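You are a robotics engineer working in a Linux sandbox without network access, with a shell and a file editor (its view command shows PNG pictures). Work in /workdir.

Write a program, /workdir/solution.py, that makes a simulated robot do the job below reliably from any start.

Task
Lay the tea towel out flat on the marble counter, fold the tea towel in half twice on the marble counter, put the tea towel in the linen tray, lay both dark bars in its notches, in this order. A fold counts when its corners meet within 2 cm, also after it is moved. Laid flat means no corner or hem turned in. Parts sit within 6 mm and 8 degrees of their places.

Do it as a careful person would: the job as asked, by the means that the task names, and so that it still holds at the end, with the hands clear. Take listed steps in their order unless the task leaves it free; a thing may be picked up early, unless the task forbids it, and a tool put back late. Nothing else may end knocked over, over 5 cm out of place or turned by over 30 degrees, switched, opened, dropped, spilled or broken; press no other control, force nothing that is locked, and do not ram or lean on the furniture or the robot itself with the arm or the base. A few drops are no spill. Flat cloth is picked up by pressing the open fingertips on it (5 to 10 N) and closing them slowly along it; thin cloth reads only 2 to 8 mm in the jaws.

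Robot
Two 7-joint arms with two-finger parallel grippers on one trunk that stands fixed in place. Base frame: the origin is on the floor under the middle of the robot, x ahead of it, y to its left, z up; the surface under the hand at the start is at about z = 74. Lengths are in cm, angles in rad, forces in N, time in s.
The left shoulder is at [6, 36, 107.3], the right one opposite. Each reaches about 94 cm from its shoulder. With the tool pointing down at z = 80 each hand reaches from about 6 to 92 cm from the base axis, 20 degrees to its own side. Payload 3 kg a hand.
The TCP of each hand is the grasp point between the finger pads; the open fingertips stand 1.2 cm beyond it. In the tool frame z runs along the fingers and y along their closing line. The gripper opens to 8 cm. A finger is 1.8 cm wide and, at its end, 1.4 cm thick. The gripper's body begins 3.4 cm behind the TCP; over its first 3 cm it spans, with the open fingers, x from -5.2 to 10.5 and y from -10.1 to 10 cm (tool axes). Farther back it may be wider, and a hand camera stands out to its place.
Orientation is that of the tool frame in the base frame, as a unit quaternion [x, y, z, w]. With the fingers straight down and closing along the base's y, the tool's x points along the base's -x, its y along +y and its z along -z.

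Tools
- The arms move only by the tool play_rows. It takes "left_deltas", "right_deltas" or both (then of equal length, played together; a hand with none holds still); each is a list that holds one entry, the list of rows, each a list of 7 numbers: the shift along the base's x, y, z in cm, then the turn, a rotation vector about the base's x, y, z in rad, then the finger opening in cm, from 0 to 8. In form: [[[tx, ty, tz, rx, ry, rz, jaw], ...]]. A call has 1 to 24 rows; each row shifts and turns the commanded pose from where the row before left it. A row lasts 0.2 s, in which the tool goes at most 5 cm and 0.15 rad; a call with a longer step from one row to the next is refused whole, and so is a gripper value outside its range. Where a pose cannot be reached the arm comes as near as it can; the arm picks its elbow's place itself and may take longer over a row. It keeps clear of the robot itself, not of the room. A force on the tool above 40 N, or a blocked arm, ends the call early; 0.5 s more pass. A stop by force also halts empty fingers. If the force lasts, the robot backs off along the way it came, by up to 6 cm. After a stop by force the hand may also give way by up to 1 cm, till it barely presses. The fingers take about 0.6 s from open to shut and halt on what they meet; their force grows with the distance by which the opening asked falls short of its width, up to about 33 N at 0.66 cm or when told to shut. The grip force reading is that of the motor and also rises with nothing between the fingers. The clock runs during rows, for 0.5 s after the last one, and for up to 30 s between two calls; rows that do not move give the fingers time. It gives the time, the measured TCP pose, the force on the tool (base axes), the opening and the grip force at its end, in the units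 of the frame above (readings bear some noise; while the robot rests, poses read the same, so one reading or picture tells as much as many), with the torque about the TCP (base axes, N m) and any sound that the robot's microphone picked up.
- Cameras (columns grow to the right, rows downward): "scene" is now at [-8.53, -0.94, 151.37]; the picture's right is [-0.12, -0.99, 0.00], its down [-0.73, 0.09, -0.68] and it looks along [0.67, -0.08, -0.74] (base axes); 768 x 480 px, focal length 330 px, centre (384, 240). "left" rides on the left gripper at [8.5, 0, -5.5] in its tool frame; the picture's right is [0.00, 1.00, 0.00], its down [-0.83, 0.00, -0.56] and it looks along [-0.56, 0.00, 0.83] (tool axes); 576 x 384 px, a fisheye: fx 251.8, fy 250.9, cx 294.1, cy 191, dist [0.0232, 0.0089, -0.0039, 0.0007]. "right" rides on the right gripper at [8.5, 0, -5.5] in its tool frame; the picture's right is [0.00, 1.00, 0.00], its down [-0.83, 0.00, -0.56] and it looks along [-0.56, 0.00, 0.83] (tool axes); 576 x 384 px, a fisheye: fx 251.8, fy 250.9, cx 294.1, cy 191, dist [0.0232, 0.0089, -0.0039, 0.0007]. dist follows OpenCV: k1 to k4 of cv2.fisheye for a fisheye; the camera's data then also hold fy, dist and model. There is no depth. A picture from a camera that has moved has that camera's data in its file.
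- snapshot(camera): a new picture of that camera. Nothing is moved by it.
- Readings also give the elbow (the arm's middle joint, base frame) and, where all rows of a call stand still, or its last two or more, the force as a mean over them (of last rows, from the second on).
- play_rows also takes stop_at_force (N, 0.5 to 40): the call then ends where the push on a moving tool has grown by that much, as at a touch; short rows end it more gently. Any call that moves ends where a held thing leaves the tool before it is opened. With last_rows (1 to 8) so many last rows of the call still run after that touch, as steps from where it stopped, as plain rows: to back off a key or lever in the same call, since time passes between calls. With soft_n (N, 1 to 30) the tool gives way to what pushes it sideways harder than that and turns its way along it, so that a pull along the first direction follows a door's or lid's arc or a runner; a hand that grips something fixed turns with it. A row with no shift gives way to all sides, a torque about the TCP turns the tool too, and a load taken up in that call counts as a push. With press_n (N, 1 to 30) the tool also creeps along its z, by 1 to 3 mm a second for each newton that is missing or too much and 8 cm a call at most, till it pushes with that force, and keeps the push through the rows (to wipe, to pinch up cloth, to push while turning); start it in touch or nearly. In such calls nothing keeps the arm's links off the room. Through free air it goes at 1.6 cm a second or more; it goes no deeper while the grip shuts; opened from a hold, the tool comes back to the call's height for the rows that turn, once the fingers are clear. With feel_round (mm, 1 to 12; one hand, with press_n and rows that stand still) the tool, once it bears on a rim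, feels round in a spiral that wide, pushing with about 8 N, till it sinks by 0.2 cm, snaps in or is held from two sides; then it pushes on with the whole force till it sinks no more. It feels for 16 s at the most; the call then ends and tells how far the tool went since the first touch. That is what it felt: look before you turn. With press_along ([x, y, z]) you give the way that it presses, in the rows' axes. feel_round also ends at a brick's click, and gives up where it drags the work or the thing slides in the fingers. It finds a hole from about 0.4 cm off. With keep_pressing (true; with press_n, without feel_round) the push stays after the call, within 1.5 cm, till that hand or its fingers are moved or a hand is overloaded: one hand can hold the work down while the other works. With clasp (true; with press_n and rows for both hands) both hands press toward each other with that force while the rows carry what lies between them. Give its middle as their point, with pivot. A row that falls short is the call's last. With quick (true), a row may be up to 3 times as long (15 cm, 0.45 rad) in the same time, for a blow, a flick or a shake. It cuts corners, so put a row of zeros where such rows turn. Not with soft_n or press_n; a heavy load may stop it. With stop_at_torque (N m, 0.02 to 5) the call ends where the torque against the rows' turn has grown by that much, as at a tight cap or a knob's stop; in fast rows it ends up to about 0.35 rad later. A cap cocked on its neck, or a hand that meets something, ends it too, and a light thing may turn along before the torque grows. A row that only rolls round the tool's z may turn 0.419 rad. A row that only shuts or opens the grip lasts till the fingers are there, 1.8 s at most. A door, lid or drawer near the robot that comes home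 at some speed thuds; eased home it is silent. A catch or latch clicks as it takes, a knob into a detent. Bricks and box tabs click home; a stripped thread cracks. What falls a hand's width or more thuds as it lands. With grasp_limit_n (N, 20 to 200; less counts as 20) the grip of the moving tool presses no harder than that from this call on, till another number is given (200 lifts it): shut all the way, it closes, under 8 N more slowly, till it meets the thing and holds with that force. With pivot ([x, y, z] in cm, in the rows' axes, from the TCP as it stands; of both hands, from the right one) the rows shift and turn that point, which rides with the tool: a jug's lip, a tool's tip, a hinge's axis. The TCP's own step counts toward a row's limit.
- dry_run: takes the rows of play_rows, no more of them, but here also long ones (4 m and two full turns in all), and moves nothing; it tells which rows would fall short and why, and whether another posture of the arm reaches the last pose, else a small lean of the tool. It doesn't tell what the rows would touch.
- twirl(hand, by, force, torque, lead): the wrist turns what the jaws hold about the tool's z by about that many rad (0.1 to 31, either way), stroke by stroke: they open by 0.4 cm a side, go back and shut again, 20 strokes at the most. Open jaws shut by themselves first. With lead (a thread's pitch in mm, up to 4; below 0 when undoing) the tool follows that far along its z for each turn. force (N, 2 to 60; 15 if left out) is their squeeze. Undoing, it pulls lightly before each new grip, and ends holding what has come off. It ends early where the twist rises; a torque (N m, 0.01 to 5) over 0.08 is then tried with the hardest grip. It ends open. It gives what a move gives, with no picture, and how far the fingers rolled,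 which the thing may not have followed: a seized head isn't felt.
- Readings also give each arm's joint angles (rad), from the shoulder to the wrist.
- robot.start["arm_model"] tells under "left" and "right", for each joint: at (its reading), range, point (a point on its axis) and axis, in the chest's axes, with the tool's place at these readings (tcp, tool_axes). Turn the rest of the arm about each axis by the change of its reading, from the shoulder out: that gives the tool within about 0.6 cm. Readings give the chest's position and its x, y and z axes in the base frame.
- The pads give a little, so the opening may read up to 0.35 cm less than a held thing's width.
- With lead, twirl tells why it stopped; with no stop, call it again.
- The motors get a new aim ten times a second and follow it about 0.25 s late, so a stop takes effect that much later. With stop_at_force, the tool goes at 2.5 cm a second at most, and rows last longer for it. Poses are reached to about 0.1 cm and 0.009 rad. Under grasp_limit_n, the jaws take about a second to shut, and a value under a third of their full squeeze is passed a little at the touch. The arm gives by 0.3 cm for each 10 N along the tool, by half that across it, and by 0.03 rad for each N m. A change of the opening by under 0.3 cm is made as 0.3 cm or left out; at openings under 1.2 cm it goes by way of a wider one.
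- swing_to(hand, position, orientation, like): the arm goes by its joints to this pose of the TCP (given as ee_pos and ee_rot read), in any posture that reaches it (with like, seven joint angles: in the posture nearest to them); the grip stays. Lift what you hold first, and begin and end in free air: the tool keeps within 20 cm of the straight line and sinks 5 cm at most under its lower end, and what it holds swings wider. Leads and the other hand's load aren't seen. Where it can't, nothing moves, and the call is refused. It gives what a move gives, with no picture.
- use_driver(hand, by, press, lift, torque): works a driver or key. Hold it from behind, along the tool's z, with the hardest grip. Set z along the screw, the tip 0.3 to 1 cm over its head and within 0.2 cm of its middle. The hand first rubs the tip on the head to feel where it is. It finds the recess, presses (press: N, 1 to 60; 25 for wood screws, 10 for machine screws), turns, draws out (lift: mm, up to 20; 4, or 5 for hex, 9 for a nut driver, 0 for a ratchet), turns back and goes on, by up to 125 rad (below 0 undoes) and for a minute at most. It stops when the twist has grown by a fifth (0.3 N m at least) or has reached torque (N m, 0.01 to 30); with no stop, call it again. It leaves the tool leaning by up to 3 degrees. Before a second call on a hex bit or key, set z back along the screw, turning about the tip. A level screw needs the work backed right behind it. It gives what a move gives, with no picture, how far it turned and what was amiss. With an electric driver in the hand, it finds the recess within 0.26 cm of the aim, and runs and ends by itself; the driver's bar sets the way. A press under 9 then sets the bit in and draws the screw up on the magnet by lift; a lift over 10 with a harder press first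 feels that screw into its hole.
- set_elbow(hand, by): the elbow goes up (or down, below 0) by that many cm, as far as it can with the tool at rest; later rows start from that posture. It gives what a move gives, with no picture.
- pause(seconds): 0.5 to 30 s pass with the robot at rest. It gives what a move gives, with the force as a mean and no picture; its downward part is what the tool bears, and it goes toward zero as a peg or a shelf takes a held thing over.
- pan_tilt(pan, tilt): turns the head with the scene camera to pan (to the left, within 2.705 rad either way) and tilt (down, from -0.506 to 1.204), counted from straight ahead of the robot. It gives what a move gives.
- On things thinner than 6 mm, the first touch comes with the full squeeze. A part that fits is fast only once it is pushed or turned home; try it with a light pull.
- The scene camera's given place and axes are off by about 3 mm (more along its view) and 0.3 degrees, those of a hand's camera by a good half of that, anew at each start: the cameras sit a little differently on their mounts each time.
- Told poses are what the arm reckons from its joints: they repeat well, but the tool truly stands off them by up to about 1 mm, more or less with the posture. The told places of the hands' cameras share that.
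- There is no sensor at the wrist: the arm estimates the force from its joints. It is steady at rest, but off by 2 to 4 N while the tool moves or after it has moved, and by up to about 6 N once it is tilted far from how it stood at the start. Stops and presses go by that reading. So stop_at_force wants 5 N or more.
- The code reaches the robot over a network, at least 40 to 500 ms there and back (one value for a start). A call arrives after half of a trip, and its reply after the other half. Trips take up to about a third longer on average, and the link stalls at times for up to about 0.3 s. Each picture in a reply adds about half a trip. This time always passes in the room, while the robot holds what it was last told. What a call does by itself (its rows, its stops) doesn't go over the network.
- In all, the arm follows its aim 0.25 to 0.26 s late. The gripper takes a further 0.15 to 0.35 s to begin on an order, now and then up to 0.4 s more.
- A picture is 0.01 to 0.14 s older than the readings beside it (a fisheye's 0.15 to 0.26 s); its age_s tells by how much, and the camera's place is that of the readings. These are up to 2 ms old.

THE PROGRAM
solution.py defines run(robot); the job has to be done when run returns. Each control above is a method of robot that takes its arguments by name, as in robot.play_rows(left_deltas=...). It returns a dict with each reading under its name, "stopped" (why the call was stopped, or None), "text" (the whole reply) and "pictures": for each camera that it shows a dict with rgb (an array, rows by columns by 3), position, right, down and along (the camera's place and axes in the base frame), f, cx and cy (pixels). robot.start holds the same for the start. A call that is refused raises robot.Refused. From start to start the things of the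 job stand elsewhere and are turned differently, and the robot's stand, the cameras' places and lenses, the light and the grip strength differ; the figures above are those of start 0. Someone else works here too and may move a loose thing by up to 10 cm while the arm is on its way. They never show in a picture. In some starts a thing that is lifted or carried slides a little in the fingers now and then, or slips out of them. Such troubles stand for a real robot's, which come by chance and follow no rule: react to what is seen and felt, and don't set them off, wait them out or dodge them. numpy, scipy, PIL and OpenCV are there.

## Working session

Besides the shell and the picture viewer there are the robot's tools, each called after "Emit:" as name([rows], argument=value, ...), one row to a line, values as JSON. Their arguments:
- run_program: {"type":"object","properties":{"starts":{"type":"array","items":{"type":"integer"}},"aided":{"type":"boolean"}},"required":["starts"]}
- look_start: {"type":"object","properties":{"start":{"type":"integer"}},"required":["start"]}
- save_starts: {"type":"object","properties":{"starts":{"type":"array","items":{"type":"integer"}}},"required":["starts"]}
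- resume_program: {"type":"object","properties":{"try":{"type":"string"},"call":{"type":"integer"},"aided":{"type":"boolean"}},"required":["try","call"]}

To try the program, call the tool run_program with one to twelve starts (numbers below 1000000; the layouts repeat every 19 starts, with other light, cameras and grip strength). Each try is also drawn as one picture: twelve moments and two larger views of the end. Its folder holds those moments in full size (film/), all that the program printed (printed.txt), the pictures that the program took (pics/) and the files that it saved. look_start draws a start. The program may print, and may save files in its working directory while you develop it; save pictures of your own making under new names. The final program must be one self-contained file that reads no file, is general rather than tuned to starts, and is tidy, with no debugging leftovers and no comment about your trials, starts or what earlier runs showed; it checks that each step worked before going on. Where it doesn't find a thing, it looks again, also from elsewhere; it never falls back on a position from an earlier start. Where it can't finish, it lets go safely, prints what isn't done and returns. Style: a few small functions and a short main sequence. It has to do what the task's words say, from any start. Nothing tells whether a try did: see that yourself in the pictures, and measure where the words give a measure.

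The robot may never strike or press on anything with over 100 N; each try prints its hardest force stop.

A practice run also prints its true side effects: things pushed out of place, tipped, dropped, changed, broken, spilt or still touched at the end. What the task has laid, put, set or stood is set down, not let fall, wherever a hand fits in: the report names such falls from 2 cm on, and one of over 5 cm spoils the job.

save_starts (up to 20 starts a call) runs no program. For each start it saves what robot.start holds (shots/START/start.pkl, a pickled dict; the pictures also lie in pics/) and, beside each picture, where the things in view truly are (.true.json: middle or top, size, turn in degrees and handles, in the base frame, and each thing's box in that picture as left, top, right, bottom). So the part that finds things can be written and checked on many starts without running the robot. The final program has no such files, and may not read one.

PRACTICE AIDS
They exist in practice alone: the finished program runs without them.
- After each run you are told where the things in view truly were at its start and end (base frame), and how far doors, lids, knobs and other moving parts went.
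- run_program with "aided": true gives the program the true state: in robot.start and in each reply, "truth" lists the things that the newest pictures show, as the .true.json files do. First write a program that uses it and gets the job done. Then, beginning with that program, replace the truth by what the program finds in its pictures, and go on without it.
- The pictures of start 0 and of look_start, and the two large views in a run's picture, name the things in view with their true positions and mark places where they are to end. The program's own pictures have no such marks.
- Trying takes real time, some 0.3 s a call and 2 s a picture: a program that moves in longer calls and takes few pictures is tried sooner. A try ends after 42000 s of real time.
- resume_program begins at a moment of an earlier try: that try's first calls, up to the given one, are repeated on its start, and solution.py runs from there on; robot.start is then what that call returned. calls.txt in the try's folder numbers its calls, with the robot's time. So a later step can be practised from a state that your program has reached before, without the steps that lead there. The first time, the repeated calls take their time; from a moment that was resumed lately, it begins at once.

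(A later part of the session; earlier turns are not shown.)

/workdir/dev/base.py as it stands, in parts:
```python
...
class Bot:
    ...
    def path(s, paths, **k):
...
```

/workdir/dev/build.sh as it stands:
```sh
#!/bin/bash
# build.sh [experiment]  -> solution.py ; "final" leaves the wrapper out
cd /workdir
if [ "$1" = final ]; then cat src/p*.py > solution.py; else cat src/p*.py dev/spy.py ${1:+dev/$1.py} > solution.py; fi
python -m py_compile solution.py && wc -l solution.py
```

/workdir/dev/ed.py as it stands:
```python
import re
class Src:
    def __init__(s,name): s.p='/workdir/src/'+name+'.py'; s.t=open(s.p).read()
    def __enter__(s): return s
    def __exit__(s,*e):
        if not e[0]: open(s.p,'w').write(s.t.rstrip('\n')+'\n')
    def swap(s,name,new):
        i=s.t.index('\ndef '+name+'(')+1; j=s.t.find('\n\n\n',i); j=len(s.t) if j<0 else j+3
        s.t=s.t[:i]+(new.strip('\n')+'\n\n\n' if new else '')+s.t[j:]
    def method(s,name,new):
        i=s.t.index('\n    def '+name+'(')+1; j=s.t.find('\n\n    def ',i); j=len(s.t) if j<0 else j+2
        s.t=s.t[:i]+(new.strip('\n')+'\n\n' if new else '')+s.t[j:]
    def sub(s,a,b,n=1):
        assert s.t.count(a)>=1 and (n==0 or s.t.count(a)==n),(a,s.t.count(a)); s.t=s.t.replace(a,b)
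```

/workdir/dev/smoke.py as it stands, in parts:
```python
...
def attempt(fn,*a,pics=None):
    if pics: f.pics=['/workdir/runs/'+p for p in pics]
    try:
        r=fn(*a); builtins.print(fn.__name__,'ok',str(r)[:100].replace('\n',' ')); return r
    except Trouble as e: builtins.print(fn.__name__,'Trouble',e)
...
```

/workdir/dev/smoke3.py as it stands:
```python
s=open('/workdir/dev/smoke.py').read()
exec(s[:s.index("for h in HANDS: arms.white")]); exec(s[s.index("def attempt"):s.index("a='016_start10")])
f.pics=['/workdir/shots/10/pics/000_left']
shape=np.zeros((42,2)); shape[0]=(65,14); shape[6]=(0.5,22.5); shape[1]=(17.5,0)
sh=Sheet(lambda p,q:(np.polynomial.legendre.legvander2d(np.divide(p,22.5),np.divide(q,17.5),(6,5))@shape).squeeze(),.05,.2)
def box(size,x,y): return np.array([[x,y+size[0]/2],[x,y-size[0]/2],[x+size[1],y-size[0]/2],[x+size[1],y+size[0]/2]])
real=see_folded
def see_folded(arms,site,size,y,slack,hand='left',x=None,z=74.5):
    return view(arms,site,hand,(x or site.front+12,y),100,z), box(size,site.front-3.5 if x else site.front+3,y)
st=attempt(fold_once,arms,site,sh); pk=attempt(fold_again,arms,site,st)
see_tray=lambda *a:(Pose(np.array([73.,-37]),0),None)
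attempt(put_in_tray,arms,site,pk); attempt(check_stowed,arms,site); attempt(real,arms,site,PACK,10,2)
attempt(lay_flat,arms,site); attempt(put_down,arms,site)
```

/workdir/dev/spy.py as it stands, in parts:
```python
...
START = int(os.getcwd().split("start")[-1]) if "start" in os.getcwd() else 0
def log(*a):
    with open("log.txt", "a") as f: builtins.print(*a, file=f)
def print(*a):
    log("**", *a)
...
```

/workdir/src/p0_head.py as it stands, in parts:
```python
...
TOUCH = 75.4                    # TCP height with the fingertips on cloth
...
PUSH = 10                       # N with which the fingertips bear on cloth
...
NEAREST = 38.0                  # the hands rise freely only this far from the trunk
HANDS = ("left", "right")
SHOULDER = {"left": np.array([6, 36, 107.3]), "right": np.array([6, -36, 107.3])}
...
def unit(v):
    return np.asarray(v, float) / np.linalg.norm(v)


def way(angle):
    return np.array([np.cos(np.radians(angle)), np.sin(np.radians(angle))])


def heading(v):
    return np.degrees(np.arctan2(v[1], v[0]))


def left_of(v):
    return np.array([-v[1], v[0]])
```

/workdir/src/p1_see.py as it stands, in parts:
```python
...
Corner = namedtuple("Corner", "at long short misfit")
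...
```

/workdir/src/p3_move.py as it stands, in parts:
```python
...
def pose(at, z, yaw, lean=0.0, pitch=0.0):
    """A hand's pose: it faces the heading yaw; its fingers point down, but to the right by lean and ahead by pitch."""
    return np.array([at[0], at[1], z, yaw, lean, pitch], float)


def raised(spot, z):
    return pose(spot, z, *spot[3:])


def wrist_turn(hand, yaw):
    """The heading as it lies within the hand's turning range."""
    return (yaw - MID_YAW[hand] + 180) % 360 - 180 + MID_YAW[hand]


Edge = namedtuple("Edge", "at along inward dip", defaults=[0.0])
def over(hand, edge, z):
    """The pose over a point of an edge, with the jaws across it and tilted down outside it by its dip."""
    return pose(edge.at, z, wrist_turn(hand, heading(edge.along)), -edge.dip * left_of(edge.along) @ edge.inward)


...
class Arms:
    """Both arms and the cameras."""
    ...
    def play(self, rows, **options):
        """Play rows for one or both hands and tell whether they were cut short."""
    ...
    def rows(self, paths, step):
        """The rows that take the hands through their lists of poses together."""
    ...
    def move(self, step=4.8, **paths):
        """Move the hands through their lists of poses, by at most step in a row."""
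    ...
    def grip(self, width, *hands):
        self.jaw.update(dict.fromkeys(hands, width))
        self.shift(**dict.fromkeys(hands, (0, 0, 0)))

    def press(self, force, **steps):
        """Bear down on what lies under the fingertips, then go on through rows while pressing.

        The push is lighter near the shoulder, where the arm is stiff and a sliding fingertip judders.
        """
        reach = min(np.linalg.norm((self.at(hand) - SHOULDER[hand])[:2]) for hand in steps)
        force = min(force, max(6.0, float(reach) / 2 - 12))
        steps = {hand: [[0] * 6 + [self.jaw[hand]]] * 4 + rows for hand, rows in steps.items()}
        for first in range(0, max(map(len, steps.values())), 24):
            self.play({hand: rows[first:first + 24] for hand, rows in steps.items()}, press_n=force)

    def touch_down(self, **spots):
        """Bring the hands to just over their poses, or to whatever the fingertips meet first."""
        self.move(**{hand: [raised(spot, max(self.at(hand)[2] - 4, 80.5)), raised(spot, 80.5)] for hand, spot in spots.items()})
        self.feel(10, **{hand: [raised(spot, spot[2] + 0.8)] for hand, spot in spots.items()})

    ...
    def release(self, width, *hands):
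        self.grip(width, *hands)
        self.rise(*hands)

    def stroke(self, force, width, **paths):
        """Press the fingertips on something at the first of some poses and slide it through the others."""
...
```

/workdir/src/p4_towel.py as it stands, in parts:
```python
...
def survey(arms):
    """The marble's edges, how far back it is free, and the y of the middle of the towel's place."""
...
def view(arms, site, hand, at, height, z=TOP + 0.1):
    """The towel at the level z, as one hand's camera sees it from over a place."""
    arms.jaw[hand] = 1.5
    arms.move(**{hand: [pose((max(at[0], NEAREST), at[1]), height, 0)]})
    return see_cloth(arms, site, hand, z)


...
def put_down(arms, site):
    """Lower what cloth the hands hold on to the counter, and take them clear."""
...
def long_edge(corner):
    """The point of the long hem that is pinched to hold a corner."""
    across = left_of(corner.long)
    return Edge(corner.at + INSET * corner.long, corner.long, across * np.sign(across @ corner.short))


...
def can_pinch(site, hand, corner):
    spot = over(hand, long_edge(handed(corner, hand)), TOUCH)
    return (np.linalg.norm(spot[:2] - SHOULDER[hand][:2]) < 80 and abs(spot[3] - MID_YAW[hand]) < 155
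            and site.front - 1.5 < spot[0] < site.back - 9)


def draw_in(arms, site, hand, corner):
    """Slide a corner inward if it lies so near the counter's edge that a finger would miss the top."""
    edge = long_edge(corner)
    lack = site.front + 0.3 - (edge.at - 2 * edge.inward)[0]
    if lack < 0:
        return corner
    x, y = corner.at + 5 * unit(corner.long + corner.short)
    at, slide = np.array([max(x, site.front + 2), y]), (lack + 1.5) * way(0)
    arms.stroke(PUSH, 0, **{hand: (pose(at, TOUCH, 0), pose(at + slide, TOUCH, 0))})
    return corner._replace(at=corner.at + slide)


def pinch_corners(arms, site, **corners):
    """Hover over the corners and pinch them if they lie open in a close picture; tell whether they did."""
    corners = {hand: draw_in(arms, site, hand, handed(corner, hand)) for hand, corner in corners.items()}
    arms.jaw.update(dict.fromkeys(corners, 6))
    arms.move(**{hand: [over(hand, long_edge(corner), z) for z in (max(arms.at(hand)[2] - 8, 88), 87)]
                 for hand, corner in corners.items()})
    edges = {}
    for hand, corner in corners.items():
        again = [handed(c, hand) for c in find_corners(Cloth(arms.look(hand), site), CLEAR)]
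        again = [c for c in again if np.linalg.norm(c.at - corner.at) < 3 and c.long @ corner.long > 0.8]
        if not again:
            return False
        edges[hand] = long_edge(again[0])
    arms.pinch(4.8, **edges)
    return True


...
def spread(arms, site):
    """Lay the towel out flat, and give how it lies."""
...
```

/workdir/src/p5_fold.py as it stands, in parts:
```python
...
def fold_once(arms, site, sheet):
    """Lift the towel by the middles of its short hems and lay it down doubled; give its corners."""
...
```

```bash
cd /workdir && cat > /tmp/e2.py <<'E'
import sys; sys.path.insert(0,'/workdir/dev')
from ed import Src
with Src('p3_move') as s:
    s.method('press','''
    def press(self, force, **steps):
        """Bear down on what lies under the fingertips, then go on through rows while pressing.

        The push is lighter near the shoulder, where the arm is stiff and a sliding fingertip judders.
        """
        if min(reach(hand, self.at(hand)) for hand in steps) < CRAMPED - 3:
            force = min(force, 6)
        steps = {hand: [[0] * 6 + [self.jaw[hand]]] * 4 + rows for hand, rows in steps.items()}
        for first in range(0, max(map(len, steps.values())), 24):
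            self.play({hand: rows[first:first + 24] for hand, rows in steps.items()}, press_n=force)
''')
    s.sub('''def wrist_turn(hand, yaw):''','''def reach(hand, at):
    return np.linalg.norm(at[:2] - SHOULDER[hand][:2])


def wrist_turn(hand, yaw):''')
with Src('p0_head') as s:
    s.sub('HANDS = (','CRAMPED = 40.0                  # and pinch well only this far from their shoulders\nHANDS = (')
with Src('p4_towel') as s:
    s.sub("np.linalg.norm(spot[:2] - SHOULDER[hand][:2]) < 80","reach(hand, spot) < 80")
    s.swap('draw_in','''
def draw_in(arms, site, hand, corner):
    """Slide a corner inward if it lies too near the shoulder, or so near the counter's edge that a finger would miss the top."""
    edge = long_edge(corner)
    lack = site.front + 0.3 - (edge.at - 2 * edge.inward)[0]
    slide = (lack + 1.5) * way(0) * (lack > 0)
    while reach(hand, edge.at + slide) < CRAMPED:
        slide += 2 * way(-50 * np.sign(SHOULDER[hand][1]))
    if slide.any():
        x, y = corner.at + 5 * unit(corner.long + corner.short)
        at = np.array([max(x, site.front + 2), y])
        arms.stroke(PUSH, 0, **{hand: (pose(at, TOUCH, 0), pose(at + slide, TOUCH, 0))})
    return corner._replace(at=corner.at + slide)
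''')
    s.sub("np.linalg.norm(c.at - corner.at) < 3 and c.long @ corner.long > 0.8]","np.linalg.norm(c.at - corner.at) < 4 and c.long @ corner.long > 0.7]")
E
python /tmp/e2.py; cat > dev/f9.py <<'E'
TRIES, ROUNDS = 1, 7
def sweep(arms, width, beyond, dip, edge):
    widths, step = np.linspace(width, 1.4, round((width - 1.4) / 0.6) + 1, retstep=True)
    arms.jaw["left"] = width
    spot = over("left", Edge(edge.at + (width / 2 - beyond) * edge.inward, edge.along, edge.inward, dip), TOUCH)
    arms.move(left=[raised(spot, 90)])
    arms.touch_down(left=spot)
    arms.press(PUSH, left=[[*edge.inward * -step / 2, 0, 0, 0, 0, w] for w in widths[1:]])
    arms.grip(0, "left")
def fold_end(arms, strip, side, width, beyond, dip):
    across = left_of(unit(strip[0] - strip[1])) * -1
    start, end = [near + 8.5 * unit(far - near) for near, far in (strip[[0, 3]], strip[[1, 2]])][::side]
    along, end = unit(end - start), end - 0.5 * across
    at = lambda point, onward, z: pose(point + onward * along, z, heading(across))
    sweep(arms, width, beyond, dip, Edge(start, across, along))
    depth = (arms.at("left")[:2] - start) @ along
    arms.move(step=2.5, left=[at(start, depth + 3, 80)])
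    arms.move(step=2.5, left=[at(start, depth + 9, 87), at(start, depth + 18, 90), at(end, -depth - 10, 86),
                              at(end, -depth - 4, 81), at(end, -0.35 - depth, 77)])
    arms.release(8, "left")
    return end, along
VARIANTS = [(5.8, 1.5, 3), (6.6, 1.5, 2.5), (7.6, 1.5, 2)]
def trial(robot):
    arms = Arms(robot)
    site = survey(arms)
    for cycle in range(2):
        try:
            strip = fold_once(arms, site, spread(arms, site))
            v = (START + cycle) % 3
            log("   variant", v)
            side = 1 if reach("left", strip[[0, 3]].mean(0)) > 42 else -1
            end, along = fold_end(arms, strip, side, *VARIANTS[v])
            view(arms, site, "left", end - 11 * along - (2, 0), 98)
        except Trouble as trouble:
            print("Not done:", trouble)
            put_down(arms, site)
E
cat > dev/f9q.py <<'E'
import sys,re,glob,numpy as np
out=[]
for run in sys.argv[1:]:
  for d in sorted(glob.glob(f'runs/{int(run):03d}_start*')):
    T=None; v=None; L=open(d+'/log.txt').read().split('\n')
    for i,l in enumerate(L):
        if l.startswith('      T'): T=np.array(eval(l.split()[1]))
        elif l.startswith('   variant'): v=l.split()[1]; T0=T; o=[]
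        elif l[:1].isdigit() and v:
            n,t,who=l.split()[:3]
            if 'fold_end' in who and (who.endswith('grip>shift') or who.endswith('fold_end>move')): o.append(l.split(' o')[-1].split()[0])
            if 'look' in who:
                D=T[:,None]-T
                out.append(f"v{v} {d[5:]}.{n} strip {np.round(T0[0]-T0[3],1)[:2]} {np.round(T0[1]-T0[2],1)[:2]} grip {' '.join(o[:3])} -> {np.linalg.norm(D[...,:2],axis=2).max():.1f}/{np.linalg.norm(D,axis=2).max():.1f} "+' '.join(str(np.round(p-[*T.mean(0)[:2],74],1).tolist()).replace(' ','') for p in T)); v=None
print('\n'.join(sorted(out)))
E
dev/build.sh f9; python - <<'E'
s=open('/workdir/dev/smoke3.py').read()
exec(s[:s.index("st=attempt")])
st=attempt(fold_once,arms,site,sh); print(st); attempt(fold_end,arms,st,1,5.8,1.5,3); attempt(fold_end,arms,st,-1,7.6,1.5,3)
attempt(draw_in,arms,site,'left',Corner(np.array([36.,32]),way(-20),way(70),0.05))
E
tail -30 log.txt | cut -c1-130
```

```text
1378 solution.py
fold_once ok [[48.2 36.7]  [48.2 -8.3]  [65.7 -8.3]  [65.7 36.7]]
fold_end ok (array([56.2, -8.3]), array([ 0., -1.]))
fold_end ok (array([56.2, 36.7]), array([0., 1.]))
draw_in ok Corner(at=array([46.08656283, 32.        ]), long=array([ 0.93969262, -0.34202014]), short=array([0.tail: cannot open 'log.txt' for reading: No such file or directory
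```

Emit:
run_program(starts=[154,155,156,157,158,159,160,161,162,163,164,165], aided=true)

```text
start 154: the program ran to its end; ended at 652 s after 278 calls; force stops 0; side effects: none; picture: runs/058_start154/film.png
truly, at the start (base frame, cm): tea towel middle [63.0, 27.7, 75.9], its own corners [[47.1, 24.6, 74.1], [60.1, 20.2, 74.1], [71.7, 35.6, 74.1], [67.3, 35.7, 74.7]], 21% lying open; marble counter top [70.0, -4.0, 74.0], turned 90.0 degrees; linen tray top [68.5, -42.0, 74.8], turned -90.0 degrees; dark bar middle [45.6, -32.1, 74.8], turned -95.0 degrees; dark bar middle [50.4, -37.3, 74.8], turned -91.0 degrees; linen tray middle [68.5, -42.0, 76.3], turned -90.0 degrees; mailer leaflet middle [86.4, -1.4, 88.7], turned -93.0 degrees; copper hopper middle [65.5, -67.8, 76.3], turned -90.0 degrees; hopper lid middle [75.5, -63.3, 74.7], turned -90.0 degrees; grounds drawer middle [51.4, -67.8, 76.3], turned -90.0 degrees
truly, at the end (base frame, cm): tea towel middle [59.9, 12.0, 74.1], its own corners [[41.3, -10.0, 74.1], [43.1, 35.3, 74.9], [78.5, 33.9, 74.4], [73.0, -7.3, 74.1]], 99% lying open; marble counter top [70.0, -4.0, 74.0], turned 90.0 degrees; linen tray top [68.5, -42.0, 74.8], turned -90.0 degrees; dark bar middle [45.6, -32.1, 74.8], turned -95.0 degrees; dark bar middle [50.4, -37.3, 74.8], turned -91.0 degrees; wing nut middle [50.0, 52.5, 75.2], turned -120.0 degrees; thick washer middle [61.5, 53.5, 74.4], turned -90.0 degrees; linen tray middle [68.5, -42.0, 76.3], turned -90.0 degrees; wing nut middle [54.5, 59.5, 75.2], turned -70.0 degrees; pusher block middle [69.0, 52.5, 75.8], turned -90.0 degrees; thick washer middle [62.5, 60.0, 74.4], turned -90.0 degrees; follower disc middle [73.0, 60.0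, 75.8], turned -90.0 degrees
truly, parts that move: blue mailer left front ear turns from 90 (shut) to 0 (open) degrees: -0 at the start, -0 to -0 on the way, -0 at the end; blue mailer front wall turns from 90 (shut) to 0 (open) degrees: 0 at the start, 0 to 0 on the way, 0 at the end; blue mailer right front ear turns from 90 (shut) to 0 (open) degrees: -0 at the start, -0 to -0 on the way, -0 at the end; blue mailer right outer wall turns from 90 (shut) to 0 (open) degrees: -0 at the start, -0 to -0 on the way, -0 at the end; blue mailer right inner wall turns from 90 (shut) to 0 (open) degrees: -0 at the start, -0 to -0 on the way, -0 at the end

start 155: the program ran to its end; ended at 477 s after 196 calls; force stops 0; side effects: none; picture: runs/058_start155/film.png
truly, at the start (base frame, cm): tea towel middle [62.3, 28.4, 76.2], its own corners [[47.6, 22.1, 74.1], [62.6, 21.6, 74.1], [68.8, 38.5, 74.1], [63.6, 25.6, 79.7]], 22% lying open; marble counter top [70.0, -9.0, 74.0], turned 90.0 degrees; linen tray top [68.5, -47.0, 74.8], turned -90.0 degrees; dark bar middle [43.6, -43.6, 74.8], turned -92.0 degrees; dark bar middle [49.4, -45.6, 74.8], turned -79.0 degrees; linen tray middle [68.5, -47.0, 76.3], turned -90.0 degrees; mailer leaflet middle [87.4, -3.2, 88.7], turned -86.0 degrees; grounds drawer middle [51.4, -72.8, 76.3], turned -90.0 degrees; wing nut middle [50.0, 47.5, 75.2], turned -120.0 degrees; thick washer middle [61.5, 48.5, 74.4], turned -90.0 degrees; pusher block middle [69.0, 47.5, 75.8], turned -90.0 degrees; copper hopper middle [65.5, -72.8, 76.3], turned -90.0 degrees
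truly, at the end (base frame, cm): tea towel middle [51.5, 0.0, 74.6], its own corners [[47.5, -8.5, 77.9], [44.6, -12.8, 74.8], [44.2, -13.4, 74.1], [46.8, 10.7, 74.2]], 30% lying open; marble counter top [70.0, -9.0, 74.0], turned 90.0 degrees; linen tray top [68.5, -47.0, 74.8], turned -90.0 degrees; dark bar middle [43.6, -43.6, 74.8], turned -92.0 degrees; dark bar middle [49.4, -45.6, 74.8], turned -79.0 degrees; linen tray middle [68.5, -47.0, 76.3], turned -90.0 degrees; mailer leaflet middle [87.4, -3.2, 88.7], turned -86.0 degrees

start 156: the program ran to its end; ended at 576 s after 256 calls; force stops 0; side effects: none; picture: runs/058_start156/film.png
truly, at the start (base frame, cm): tea towel middle [65.4, 37.1, 75.9], its own corners [[49.2, 35.3, 74.1], [64.2, 30.4, 74.1], [74.0, 45.8, 74.1], [70.2, 41.0, 75.1]], 23% lying open; marble counter top [70.0, -4.0, 74.0], turned 90.0 degrees; linen tray top [68.5, -42.0, 74.8], turned -90.0 degrees; dark bar middle [46.2, -42.7, 74.8], turned -90.0 degrees; dark bar middle [51.3, -41.4, 74.8], turned -88.0 degrees; linen tray middle [68.5, -42.0, 76.3], turned -90.0 degrees; mailer leaflet middle [87.5, -2.2, 88.7], turned -99.0 degrees; pusher block middle [69.0, 52.5, 75.8], turned -90.0 degrees
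truly, at the end (base frame, cm): tea towel middle [53.0, 1.0, 74.5], its own corners [[45.9, -1.4, 76.4], [44.6, -9.3, 74.7], [45.4, -9.8, 74.6], [49.2, -2.1, 74.6]], 25% lying open; marble counter top [70.0, -4.0, 74.0], turned 90.0 degrees; linen tray top [68.5, -42.0, 74.8], turned -90.0 degrees; dark bar middle [46.2, -42.7, 74.8], turned -90.0 degrees; dark bar middle [51.3, -41.4, 74.8], turned -88.0 degrees; linen tray middle [68.5, -42.0, 76.3], turned -90.0 degrees; mailer leaflet middle [87.5, -2.2, 88.7], turned -99.0 degrees
truly, parts that move: blue mailer left front ear turns from 90 (shut) to 0 (open) degrees: -0 at the start, -0 to -0 on the way, -0 at the end; blue mailer front wall turns from 90 (shut) to 0 (open) degrees: 0 at the start, 0 to 0 on the way, 0 at the end; blue mailer right front ear turns from 90 (shut) to 0 (open) degrees: -0 at the start, -0 to -0 on the way, -0 at the end

start 157: the program ran to its end; ended at 508 s after 214 calls; force stops 0; side effects: none; picture: runs/058_start157/film.png
truly, at the start (base frame, cm): tea towel middle [70.6, 23.6, 76.0], its own corners [[55.2, 24.0, 74.1], [67.8, 17.2, 74.1], [82.7, 29.5, 74.1], [75.1, 29.5, 75.4]], 21% lying open; marble counter top [75.0, -9.0, 74.0], turned 90.0 degrees; linen tray top [73.5, -47.0, 74.8], turned -90.0 degrees; dark bar middle [50.3, -46.6, 74.8], turned -90.0 degrees; dark bar middle [55.4, -50.1, 74.8], turned 94.0 degrees; linen tray middle [73.5, -47.0, 76.3], turned -90.0 degrees; grounds drawer middle [56.4, -72.8, 76.3], turned -90.0 degrees; mailer leaflet middle [93.9, 4.0, 88.7], turned -86.0 degrees
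truly, at the end (base frame, cm): tea towel middle [57.2, -3.5, 74.5], its own corners [[49.0, -14.5, 75.4], [48.6, -7.3, 76.6], [50.0, -5.1, 76.6], [51.0, -12.3, 74.7]], 25% lying open; marble counter top [75.0, -9.0, 74.0], turned 90.0 degrees; linen tray top [73.5, -47.0, 74.8], turned -90.0 degrees; dark bar middle [50.3, -46.6, 74.8], turned -90.0 degrees; dark bar middle [55.4, -50.1, 74.8], turned 94.0 degrees; linen tray middle [73.5, -47.0, 76.3], turned -90.0 degrees; mailer leaflet middle [93.9, 4.0, 88.7], turned -86.0 degrees
truly, parts that move: blue mailer left front ear turns from 90 (shut) to 0 (open) degrees: -0 at the start, -0 to -0 on the way, -0 at the end; blue mailer left outer wall turns from 90 (shut) to 0 (open) degrees: -0 at the start, -0 to -0 on the way, -0 at the end; blue mailer front wall turns from 90 (shut) to 0 (open) degrees: -0 at the start, -0 to -0 on the way, -0 at the end; blue mailer right front ear turns from 90 (shut) to 0 (open) degrees: -0 at the start, -0 to -0 on the way, -0 at the end; blue mailer right outer wall turns from 90 (shut) to 0 (open) degrees: -0 at the start, -0 to -0 on the way, -0 at the end; blue mailer right inner wall turns from 90 (shut) to 0 (open) degrees: -0 at the start, -0 to -0 on the way, -0 at the end

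start 158: the program ran to its end; ended at 839 s after 380 calls; force stops 0; side effects: none; picture: runs/058_start158/film.png
truly, at the start (base frame, cm): tea towel middle [59.9, 17.5, 75.9], its own corners [[44.7, 14.9, 74.1], [59.5, 10.8, 74.2], [68.0, 27.4, 74.1], [58.7, 15.3, 80.3]], 20% lying open; marble counter top [69.9, -14.0, 74.0], turned 90.0 degrees; linen tray top [68.5, -52.0, 74.8], turned -90.0 degrees; dark bar middle [44.4, -49.3, 74.8], turned -87.0 degrees; dark bar middle [49.7, -51.9, 74.8], turned -95.0 degrees; mailer leaflet middle [86.4, -8.0, 88.7], turned -98.0 degrees; linen tray middle [68.5, -52.0, 76.3], turned -90.0 degrees; wing nut middle [50.0, 42.5, 75.2], turned -120.0 degrees; thick washer middle [61.5, 43.5, 74.4], turned -90.0 degrees; pusher block middle [69.0, 42.5, 75.8], turned -90.0 degrees
truly, at the end (base frame, cm): tea towel middle [59.3, 7.9, 74.1], its own corners [[76.8, 30.5, 75.1], [75.3, -13.4, 74.1], [41.5, -14.2, 74.7], [42.3, 30.5, 74.1]], 98% lying open; marble counter top [69.9, -14.0, 74.0], turned 90.0 degrees; linen tray top [68.5, -52.0, 74.8], turned -90.0 degrees; dark bar middle [44.4, -49.3, 74.8], turned -87.0 degrees; dark bar middle [49.7, -51.9, 74.8], turned -95.0 degrees; wing nut middle [50.0, 42.5, 75.2], turned -120.0 degrees; thick washer middle [61.5, 43.5, 74.4], turned -90.0 degrees; wing nut middle [54.5, 49.5, 75.2], turned -70.0 degrees; pusher block middle [69.0, 42.5, 75.8], turned -90.0 degrees; thick washer middle [62.5, 50.0, 74.4], turned -90.0 degrees; linen tray middle [68.5, -52.0, 76.3], turned -90.0 degrees; follower disc middle [73.0, 50.0, 75.8], turned -90.0 degrees; press bar middle [48.5, 65.0, 74.9], turned -88.0 degrees
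truly, parts that move: blue mailer left front ear turns from 90 (shut) to 0 (open) degrees: -0 at the start, -0 to -0 on the way, -0 at the end

start 159: the program ran to its end; ended at 643 s after 243 calls; force stops 0; side effects: none; picture: runs/058_start159/film.png
truly, at the start (base frame, cm): tea towel middle [57.1, 19.9, 76.0], its own corners [[41.4, 24.2, 74.1], [53.5, 14.0, 74.1], [69.8, 21.6, 74.1], [62.9, 31.0, 74.1]], 24% lying open; marble counter top [60.0, -14.0, 74.0], turned 90.0 degrees; linen tray top [58.5, -52.0, 74.8], turned -90.0 degrees; dark bar middle [34.4, -50.7, 74.8], turned -100.0 degrees; dark bar middle [40.2, -51.5, 74.8], turned -90.0 degrees; mailer leaflet middle [78.5, -10.1, 88.7], turned -98.0 degrees; linen tray middle [58.5, -52.0, 76.3], turned -90.0 degrees
truly, at the end (base frame, cm): tea towel middle [43.2, 19.3, 74.5], its own corners [[33.8, 29.3, 75.1], [37.5, 30.0, 74.2], [33.9, 29.8, 74.1], [40.0, 21.1, 74.5]], 27% lying open; marble counter top [60.0, -14.0, 74.0], turned 90.0 degrees; linen tray top [58.5, -52.0, 74.8], turned -90.0 degrees; dark bar middle [34.4, -50.7, 74.8], turned -100.0 degrees; dark bar middle [40.2, -51.5, 74.8], turned -90.0 degrees; wing nut middle [40.0, 42.5, 75.2], turned -120.0 degrees; thick washer middle [51.5, 43.5, 74.4], turned -90.0 degrees; pusher block middle [59.0, 42.5, 75.8], turned -90.0 degrees; linen tray middle [58.5, -52.0, 76.3], turned -90.0 degrees; wing nut middle [44.5, 49.5, 75.2], turned -70.0 degrees; thick washer middle [52.5, 50.0, 74.4], turned -90.0 degrees; follower disc middle [63.0, 50.0, 75.8], turned -90.0 degrees
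truly, parts that move: blue mailer left front ear turns from 90 (shut) to 0 (open) degrees: -0 at the start, -0 to -0 on the way, -0 at the end; blue mailer front wall turns from 90 (shut) to 0 (open) degrees: 0 at the start, 0 to 0 on the way, 0 at the end

start 160: the program ran to its end; ended at 641 s after 260 calls; force stops 0; side effects: none; picture: runs/058_start160/film.png
truly, at the start (base frame, cm): tea towel middle [64.1, 29.7, 76.4], its own corners [[49.0, 34.8, 74.1], [59.4, 24.3, 74.2], [76.2, 32.4, 74.1], [62.6, 24.4, 78.0]], 20% lying open; marble counter top [70.0, -4.0, 74.0], turned 90.0 degrees; linen tray top [68.5, -42.0, 74.8], turned -90.0 degrees; dark bar middle [44.0, -40.4, 74.8], turned -94.0 degrees; dark bar middle [50.0, -38.5, 74.8], turned -91.0 degrees; linen tray middle [68.5, -42.0, 76.3], turned -90.0 degrees; mailer leaflet middle [83.2, 5.2, 88.7], turned -91.0 degrees; hopper lid middle [75.5, -63.3, 74.7], turned -90.0 degrees; wing nut middle [50.0, 52.5, 75.2], turned -120.0 degrees; copper hopper middle [65.5, -67.8, 76.3], turned -90.0 degrees
truly, at the end (base frame, cm): tea towel middle [51.3, 3.5, 74.7], its own corners [[45.2, -0.2, 74.5], [44.5, -10.2, 75.4], [44.2, -11.0, 75.2], [52.2, 18.1, 74.4]], 30% lying open; marble counter top [70.0, -4.0, 74.0], turned 90.0 degrees; linen tray top [68.5, -42.0, 74.8], turned -90.0 degrees; dark bar middle [44.0, -40.4, 74.8], turned -94.0 degrees; dark bar middle [50.0, -38.5, 74.8], turned -91.0 degrees; linen tray middle [68.5, -42.0, 76.3], turned -90.0 degrees; mailer leaflet middle [83.2, 5.2, 88.7], turned -91.0 degrees
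truly, parts that move: blue mailer left inner wall turns from 90 (shut) to 0 (open) degrees: -0 at the start, -0 to -0 on the way, -0 at the end; blue mailer left outer wall turns from 90 (shut) to 0 (open) degrees: -0 at the start, -0 to -0 on the way, -0 at the end; blue mailer left front ear turns from 90 (shut) to 0 (open) degrees: -0 at the start, -0 to -0 on the way, -0 at the end; blue mailer front wall turns from 90 (shut) to 0 (open) degrees: 0 at the start, 0 to 0 on the way, 0 at the end

start 161: the program ran to its end; ended at 690 s after 311 calls; force stops 0; side effects: none; picture: runs/058_start161/film.png
truly, at the start (base frame, cm): tea towel middle [51.8, 35.2, 76.2], its own corners [[35.4, 32.4, 74.1], [49.0, 28.6, 74.1], [62.5, 42.7, 74.1], [57.3, 38.6, 77.5]], 21% lying open; marble counter top [64.9, 1.0, 74.0], turned 90.0 degrees; linen tray top [63.5, -37.0, 74.8], turned -90.0 degrees; dark bar middle [39.1, -29.6, 74.8], turned -92.0 degrees; dark bar middle [45.3, -44.2, 74.8], turned -96.0 degrees; linen tray middle [63.5, -37.0, 76.3], turned -90.0 degrees; mailer leaflet middle [77.1, 3.1, 88.7], turned -77.0 degrees; hopper lid middle [70.5, -58.3, 74.7], turned -90.0 degrees; copper hopper middle [60.5, -62.8, 76.3], turned -90.0 degrees
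truly, at the end (base frame, cm): tea towel middle [47.6, 30.1, 74.4], its own corners [[38.5, 40.0, 74.9], [40.3, 40.5, 75.6], [39.6, 41.5, 74.6], [39.4, 39.6, 75.1]], 27% lying open; marble counter top [64.9, 1.0, 74.0], turned 90.0 degrees; linen tray top [63.5, -37.0, 74.8], turned -90.0 degrees; dark bar middle [39.1, -29.6, 74.8], turned -92.0 degrees; dark bar middle [45.3, -44.2, 74.8], turned -96.0 degrees; wing nut middle [45.0, 57.5, 75.2], turned -120.0 degrees; linen tray middle [63.5, -37.0, 76.3], turned -90.0 degrees; thick washer middle [56.5, 58.5, 74.4], turned -90.0 degrees; pusher block middle [64.0, 57.5, 75.8], turned -90.0 degrees; wing nut middle [49.5, 64.5, 75.2], turned -70.0 degrees; mailer leaflet middle [77.1, 3.1, 88.7], turned -77.0 degrees; thick washer middle [57.5, 65.0, 74.4], turned -90.0 degrees
truly, parts that move: blue mailer front wall turns from 90 (shut) to 0 (open) degrees: 0 at the start, 0 to 0 on the way, 0 at the end; blue mailer right front ear turns from 90 (shut) to 0 (open) degrees: -0 at the start, -0 to -0 on the way, -0 at the end; blue mailer right outer wall turns from 90 (shut) to 0 (open) degrees: -0 at the start, -0 to -0 on the way, -0 at the end; blue mailer right inner wall turns from 90 (shut) to 0 (open) degrees: -0 at the start, -0 to -0 on the way, -0 at the end

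start 162: the program ran to its end; ended at 600 s after 270 calls; force stops 0; side effects: none; picture: runs/058_start162/film.png
truly, at the start (base frame, cm): tea towel middle [63.5, 40.9, 75.9], its own corners [[47.8, 39.8, 74.1], [59.5, 34.5, 74.1], [73.6, 47.8, 74.1], [64.0, 48.0, 74.3]], 23% lying open; marble counter top [74.9, 1.0, 74.0], turned 90.0 degrees; linen tray top [73.5, -37.0, 74.8], turned -90.0 degrees; dark bar middle [47.9, -31.1, 74.8], turned -93.0 degrees; dark bar middle [55.3, -25.4, 74.8], turned 82.0 degrees; linen tray middle [73.5, -37.0, 76.3], turned -90.0 degrees; mailer leaflet middle [92.6, 14.0, 88.7], turned -85.0 degrees; grounds drawer middle [56.4, -62.8, 76.3], turned -90.0 degrees; copper hopper middle [70.5, -62.8, 76.3], turned -90.0 degrees; wing nut middle [55.0, 57.5, 75.2], turned -120.0 degrees; hopper lid middle [80.5, -58.3, 74.7], turned -90.0 degrees; pusher block middle [74.0, 57.5, 75.8], turned -90.0 degrees; thick washer middle [66.5, 58.5, 74.4], turned -90.0 degrees
truly, at the end (base frame, cm): tea towel middle [59.4, 17.5, 76.4], its own corners [[58.1, 16.5, 79.3], [53.9, 15.0, 74.1], [53.7, 18.2, 74.1], [67.4, 18.5, 75.4]], 14% lying open; marble counter top [74.9, 1.0, 74.0], turned 90.0 degrees; linen tray top [73.5, -37.0, 74.8], turned -90.0 degrees; dark bar middle [47.9, -31.1, 74.8], turned -93.0 degrees; dark bar middle [55.3, -25.4, 74.8], turned 82.0 degrees; wing nut middle [55.0, 57.5, 75.2], turned -120.0 degrees; thick washer middle [66.5, 58.5, 74.4], turned -90.0 degrees; wing nut middle [59.5, 64.5, 75.2], turned -70.0 degrees; linen tray middle [73.5, -37.0, 76.3], turned -90.0 degrees; pusher block middle [74.0, 57.5, 75.8], turned -90.0 degrees; thick washer middle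 [67.5, 65.0, 74.4], turned -90.0 degrees; follower disc middle [78.0, 65.0, 75.8], turned -90.0 degrees
truly, parts that move: blue mailer front wall turns from 90 (shut) to 0 (open) degrees: 0 at the start, 0 to 0 on the way, 0 at the end; blue mailer right front ear turns from 90 (shut) to 0 (open) degrees: -0 at the start, -0 to -0 on the way, -0 at the end; blue mailer right outer wall turns from 90 (shut) to 0 (open) degrees: -0 at the start, -0 to -0 on the way, -0 at the end; blue mailer right inner wall turns from 90 (shut) to 0 (open) degrees: -0 at the start, -0 to -0 on the way, -0 at the end

start 163: the program ran to its end; ended at 512 s after 225 calls; force stops 0; side effects: none; picture: runs/058_start163/film.png
truly, at the start (base frame, cm): tea towel middle [64.5, 23.8, 76.0], its own corners [[48.5, 22.6, 74.1], [63.2, 17.3, 74.1], [74.0, 31.5, 74.1], [65.2, 24.5, 80.3]], 22% lying open; marble counter top [69.9, -14.0, 74.0], turned 90.0 degrees; linen tray top [68.5, -52.0, 74.8], turned -90.0 degrees; dark bar middle [44.4, -38.0, 74.8], turned 82.0 degrees; dark bar middle [49.6, -50.7, 74.8], turned -90.0 degrees; linen tray middle [68.5, -52.0, 76.3], turned -90.0 degrees; mailer leaflet middle [93.7, -24.3, 88.7], turned -90.0 degrees
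truly, at the end (base frame, cm): tea towel middle [52.7, -2.9, 74.5], its own corners [[44.4, -7.2, 76.5], [45.4, -14.3, 74.3], [44.7, -14.7, 74.1], [44.7, -7.4, 74.8]], 26% lying open; marble counter top [69.9, -14.0, 74.0], turned 90.0 degrees; linen tray top [68.5, -52.0, 74.8], turned -90.0 degrees; dark bar middle [44.4, -38.0, 74.8], turned 82.0 degrees; dark bar middle [49.6, -50.7, 74.8], turned -90.0 degrees; linen tray middle [68.5, -52.0, 76.3], turned -90.0 degrees
truly, parts that move: blue mailer left front ear turns from 90 (shut) to 0 (open) degrees: -0 at the start, -0 to -0 on the way, -0 at the end; blue mailer front wall turns from 90 (shut) to 0 (open) degrees: 0 at the start, 0 to 0 on the way, 0 at the end; blue mailer right front ear turns from 90 (shut) to 0 (open) degrees: -0 at the start, -0 to -0 on the way, -0 at the end; blue mailer right outer wall turns from 90 (shut) to 0 (open) degrees: -0 at the start, -0 to -0 on the way, -0 at the end

start 164: the program ran to its end; ended at 748 s after 327 calls; force stops 0; side effects: none; picture: runs/058_start164/film.png
truly, at the start (base frame, cm): tea towel middle [59.9, 36.0, 76.1], its own corners [[44.1, 34.7, 74.1], [58.9, 29.5, 74.1], [69.5, 43.6, 74.1], [64.8, 41.6, 75.9]], 23% lying open; marble counter top [69.9, 1.0, 74.0], turned 90.0 degrees; linen tray top [68.5, -37.0, 74.8], turned -90.0 degrees; dark bar middle [44.8, -37.4, 74.8], turned -93.0 degrees; dark bar middle [51.1, -37.2, 74.8], turned -95.0 degrees; linen tray middle [68.5, -37.0, 76.3], turned -90.0 degrees; mailer leaflet middle [89.1, 0.5, 88.7], turned -80.0 degrees; grounds drawer middle [51.4, -62.8, 76.3], turned -90.0 degrees
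truly, at the end (base frame, cm): tea towel middle [66.8, 23.0, 74.9], its own corners [[50.7, 29.5, 74.1], [68.6, 0.2, 74.5], [57.2, 14.9, 74.1], [71.4, 46.3, 74.9]], 45% lying open; marble counter top [69.9, 1.0, 74.0], turned 90.0 degrees; linen tray top [68.5, -37.0, 74.8], turned -90.0 degrees; dark bar middle [44.8, -37.4, 74.8], turned -93.0 degrees; dark bar middle [51.1, -37.2, 74.8], turned -95.0 degrees; wing nut middle [50.0, 57.5, 75.2], turned -120.0 degrees; thick washer middle [61.5, 58.5, 74.4], turned -90.0 degrees; wing nut middle [54.5, 64.5, 75.2], turned -70.0 degrees; linen tray middle [68.5, -37.0, 76.3], turned -90.0 degrees; pusher block middle [69.0, 57.5, 75.8], turned -90.0 degrees; thick washer middle [62.5, 65.0, 74.4], turned -90.0 degrees; follower disc middle [73.0, 65.0, 75.8], turned -90.0 degrees
truly, parts that move: blue mailer front wall turns from 90 (shut) to 0 (open) degrees: 0 at the start, 0 to 0 on the way, 0 at the end; blue mailer right front ear turns from 90 (shut) to 0 (open) degrees: -0 at the start, -0 to -0 on the way, -0 at the end

start 165: the program ran to its end; ended at 745 s after 287 calls; force stops 0; side effects: none; picture: runs/058_start165/film.png
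truly, at the start (base frame, cm): tea towel middle [67.9, 36.0, 76.0], its own corners [[52.7, 33.6, 74.1], [67.1, 29.3, 74.1], [78.0, 43.3, 74.1], [72.1, 41.9, 76.0]], 21% lying open; marble counter top [79.9, 1.0, 74.0], turned 90.0 degrees; linen tray top [78.5, -37.0, 74.8], turned -90.0 degrees; dark bar middle [55.4, -30.2, 74.8], turned -90.0 degrees; dark bar middle [60.0, -37.9, 74.8], turned -91.0 degrees; linen tray middle [78.5, -37.0, 76.3], turned -90.0 degrees
truly, at the end (base frame, cm): tea towel middle [69.6, 16.9, 74.1], its own corners [[87.3, -5.3, 74.6], [87.3, 38.8, 74.6], [51.8, 39.7, 74.1], [52.3, -5.7, 74.1]], 100% lying open; marble counter top [79.9, 1.0, 74.0], turned 90.0 degrees; linen tray top [78.5, -37.0, 74.8], turned -90.0 degrees; dark bar middle [55.4, -30.2, 74.8], turned -90.0 degrees; dark bar middle [60.0, -37.9, 74.8], turned -91.0 degrees; wing nut middle [60.0, 57.5, 75.2], turned -120.0 degrees; thick washer middle [71.5, 58.5, 74.4], turned -90.0 degrees; linen tray middle [78.5, -37.0, 76.3], turned -90.0 degrees; wing nut middle [64.5, 64.5, 75.2], turned -70.0 degrees; pusher block middle [79.0, 57.5, 75.8], turned -90.0 degrees; thick washer middle [72.5, 65.0, 74.4], turned -90.0 degrees; follower disc middle [83.0, 65.0, 75.8], turned -90.0 degrees
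truly, parts that move: blue mailer left front ear turns from 90 (shut) to 0 (open) degrees: -0 at the start, -0 to -0 on the way, -0 at the end; blue mailer front wall turns from 90 (shut) to 0 (open) degrees: 0 at the start, 0 to 0 on the way, 0 at the end
```

```bash
cd /workdir; for d in runs/058_*; do mkdir -p keep/$(basename $d); cp -r $d/pics keep/$(basename $d)/; done; python dev/f9q.py 058 | cut -c1-190; python dev/story.py 058 24 2>&1 | sed -E 's/[0-9]+(tail)?:([LR]c[0-9])\([0-9]+,([0-9.]+)\)/\2/g; s/@[0-9]+\([0-9.]+\)//g; s/ ~ / /g' | cut -c1-420
```

```text
v0 058_start155.196 strip [0.2 0.1] [0.3 0.7] grip 0.96 0.9 0.9 -> 24.2/24.2 [1.7,-2.5,3.9] [-1.2,-6.8,0.8] [-1.6,-7.4,0.1] [1.0,16.7,0.2]
v0 058_start159.97 strip [0.2 2.4] [-0.7  1.8] grip 0.72 0.62 0.62 -> 2.6/3.0 [0.5,1.8,0.7] [-0.6,-0.3,0.8] [-0.2,-0.7,2.3] [0.1,-0.8,1.0]
v0 058_start161.311 strip [-1.  0.] [ 1.  -1.4] grip 0.71 0.48 0.48 -> 1.9/2.0 [-1.0,-0.4,0.9] [0.8,0.1,1.6] [0.1,1.1,0.6] [-0.1,-0.8,1.1]
v0 058_start162.92 strip [-0.3  0.7] [0.  1.3] grip 0.78 0.32 0.32 -> 1.8/2.2 [-0.3,-1.0,1.7] [0.1,0.6,0.9] [0.1,-0.5,0.1] [0.0,0.8,1.8]
v0 058_start165.81 strip [-0.4  0.6] [-0.2  1.2] grip 1.01 0.9 0.9 -> 21.9/21.9 [2.1,0.0,2.0] [0.8,-6.4,0.8] [0.9,-7.6,0.3] [-3.9,13.8,0.1]
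v1 058_start154.83 strip [-0.2  0.7] [-0.1  0.6] grip 0.48 0.32 0.32 -> 2.5/3.4 [-0.6,-0.5,1.1] [0.1,-0.3,0.8] [0.3,-0.8,0.1] [0.3,1.7,2.4]
v1 058_start156.256 strip [-0.2  0.4] [-0.8  0.5] grip 0.52 0.46 0.46 -> 8.6/8.6 [-0.4,4.2,2.4] [-1.7,-3.6,0.7] [-0.9,-4.2,0.6] [2.9,3.6,0.6]
v1 058_start157.79 strip [-0.4  0.9] [0.1 1.1] grip 0.61 0.48 0.48 -> 2.6/3.2 [-0.6,-0.4,1.1] [0.2,-0.1,0.3] [0.3,-1.1,0.1] [0.1,1.5,2.0]
v1 058_start159.243 strip [-1.3  1.3] [3.6 0.2] grip 0.57 0.45 0.45 -> 10.6/10.6 [-2.5,1.8,1.1] [1.2,2.5,0.2] [-2.4,2.3,0.1] [3.7,-6.4,0.5]
v1 058_start160.92 strip [-0.3  0.6] [0.5 0.8] grip 0.36 0.34 0.36 -> 3.1/3.9 [-0.4,-0.2,2.6] [0.4,-0.5,0.7] [0.0,-1.2,0.1] [0.0,1.9,2.5]
v1 058_start163.79 strip [-0.1  1.1] [-0.2  0.8] grip 0.43 0.43 0.43 -> 2.4/3.0 [-0.1,-0.6,2.2] [-0.1,-0.1,0.2] [0.4,-0.9,0.1] [-0.1,1.4,2.0]
v2 058_start155.79 strip [-0.2  0.5] [0.1 0.8] grip 0.62 0.5 0.5 -> 8.0/8.3 [0.4,4.0,2.2] [-0.2,-3.2,0.3] [-0.4,-4.0,0.1] [0.4,3.3,0.8]
v2 058_start157.214 strip [-2.  -2.3] [-0.1 -0.8] grip 0.41 0.41 0.41 -> 9.5/9.5 [-0.6,-4.7,1.4] [-1.0,2.5,2.6] [0.4,4.7,2.6] [1.4,-2.5,0.7]
v2 058_start160.260 strip [0.  0.5] [0.4 0.8] grip 0.43 0.22 0.22 -> 30.2/30.2 [-1.3,0.6,0.5] [-2.0,-9.4,1.4] [-2.3,-10.2,1.2] [5.7,18.9,0.4]
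v2 058_start163.224 strip [-0.2  0.5] [0.7 0.5] grip 0.43 0.43 0.43 -> 7.5/7.9 [-0.4,3.7,2.5] [0.6,-3.4,0.3] [-0.1,-3.8,0.1] [-0.1,3.5,0.8]
v2 058_start164.84 strip [-0.9  0.8] [0.3 0.4] grip 0.38 0.38 0.38 -> 6.9/7.2 [-0.5,3.4,2.1] [0.0,-3.1,0.5] [-0.2,-3.5,0.1] [0.6,3.3,2.0]
s154 [652] Lc0 Rc2 Rc2 △ Rc1 LAY U0.70 F1 63:L0.46R0.22 strip72=1.2,0.9 v1 !92: the held thing left t Lc3 ~ {right hand did not get w} DRAW Lc3 Rc1 △ Lc2 Lc2 Rc0 △ under Lc1 Rc3 △ Rc0 LAY U2.09 SMOOTH U2.11 DRAW Lc1Rc0(2,0.22) LAY U2.09 SMOOTH {towel is not laid flat}
s155 [0] Lc0 Rc2 △ Rc1 LAY U0.56 F1 59:L0.4R0.25 strip68=1.1,0.8 v2 FLAP Lc0 ~ Rc3 Rc3 Rc3 {pinch caught no cloth} Lc0 Rc2 △ Rc1 LAY U1.04 F1 176:L0.22R0.62 strip185=1.4,1.0 v0
s156 [0] Lc0 Rc2 △ !30: the held thing left t {stopped in row 3 (right } FLAP Lc2 ~ Rc2 △ Lc3 Rc1 △ under Lc0 Rc2 △ Lc3 Rc2 △ U8.51 SMOOTH DRAW Lc0 Rc2 △ Rc1 LAY {towel is not laid flat} U0.88 F1 236:L0.22R0.22 strip245=0.9,1.0 v1
s157 [0] Lc0 Rc2 △ Rc1 LAY U0.62 F1 59:L0.37R0.54 strip68=1.2,1.1 v1 !88: the held thing left t Lc3 ~ Rc1 △ Lc2 Rc0 △ under Lc1 Rc3 △ Rc0 LAY U1.23 F1 194:L0.2R0.27 strip203=3.1,1.7 v2
s158 [838] Lc0 Rc2 △ under Lc3 Rc1 △ Rc2 LAY U4.44 SMOOTH U3.04 DRAW Lc3Rc2(2,0.25) LAY U1.85 SMOOTH U1.74 DRAW Lc3Rc2(2,0.25) LAY U1.69 DRAW Lc3 Rc1 △ Rc2 LAY {towel is not laid flat} U1.90 SMOOTH U1.82 DRAW Lc3Rc2(2,0.46) LAY U1.79 SMOOTH !265: the arm was blocked ( U1.83 DRAW Lc3Rc2(2,0.49) LAY U1.72 DRAW Lc3 Rc1 △ Rc2 LAY U2.52 SMOOTH !348: the arm was blocked;  U2.10 DRAW Lc3Rc2(2,0.27) LAY {towel is not laid fl
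s159 [0] DRAW Lc0 Rc2 △ Rc1 LAY U5.39 SMOOTH U1.00 F1 77:L0.3R0.53 strip86=2.4,2.0 v0 DRAW FLAP Lc0 Rc2 △ FLAP Lc2 Rc0 △ Lc1 Rc3 △ Rc0 LAY U0.72 F1 223:L0.23R0.55 strip232=2.1,3.6 v1
s160 [0] Lc0 Rc2 △ Rc1 LAY U1.48 SMOOTH U0.70 F1 72:L0.22R0.58 strip81=0.7,1.2 v1 Lc3 {towel does not show} FLAP Lc2 Rc0 △ Lc3 Rc1 △ under Lc0 Rc2 △ Rc1 LAY U1.65 SMOOTH U1.18 F1 240:L0.6R0.55 strip249=0.5,0.9 v2
s161 [0] DRAW Lc0 Rc2 △ DRAW Lc3 Rc1 △ Rc2 LAY U0.72 SQUARE U1.00 F1 107:L0.2R0.31 strip116=6.2,6.0 {towel is out of shape} DRAW FLAP Lc2 ~ Rc0 △ FLAP Lc1 ~ Rc1 △ FLAP Lc0 Rc2 △ DRAW Lc1 Rc3 △ DRAW Rc0 LAY U0.44 F1 291:L0.24R0.44 strip300=1.1,2.2 v0
s162 [600] Lc0 Rc2 △ Rc1 LAY U1.33 SMOOTH U0.63 F1 72:L0.49R0.43 strip81=0.8,1.5 v0 Lc1 ~ {right hand did not get w} FLAP Lc3 {towel does not show} FLAP Lc2 {towel does not show} Lc3 !189: the held thing left t {stopped in row 4 (left h} FLAP Lc3 {towel does not show} Lc0 {left hand did not get wh} FLAP Lc0 Lc0 {left hand did not get wh} {towel is not laid flat}
s163 [0] Lc0 Rc2 △ Rc1 LAY U0.83 F1 59:L0.22R0.46 strip68=1.1,0.8 v1 Lc3 ~ Rc0 Rc3 △ {a move was refused: the } FLAP Lc3 ~ Rc1 △ Lc0 Rc2 △ Rc1 LAY U0.79 F1 204:L0.22R0.41 strip213=0.6,0.9 v2
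s164 [748] DRAW Lc0 Rc2 △ Rc1 LAY U0.77 F1 64:L0.21R0.21 strip73=1.2,0.8 v2 Lc3 ~ {right hand did not get w} FLAP Lc3 ~ Rc1 △ {a move was refused: the } FLAP Lc2 ~ Rc1 △ Lc3 Rc1 △ under Lc0 Rc2 △ Lc3 Rc1 △ Rc2 LAY U31.94 DRAW FLAP Lc3 Rc1 △ {towel is not laid flat}
s165 [745] Lc0 Rc2 △ Rc1 LAY U0.81 F1 61:L0.48R0.53 strip70=1.2,1.3 v0 FLAP Lc2 ~ Rc3 △ Lc0 Rc2 △ under Lc1 Rc3 △ Lc2 Rc0 △ Rc3 LAY U2.29 SMOOTH U1.48 DRAW Lc2Rc3(2,1.01) LAY U4.09 SMOOTH {towel is not laid flat}
```

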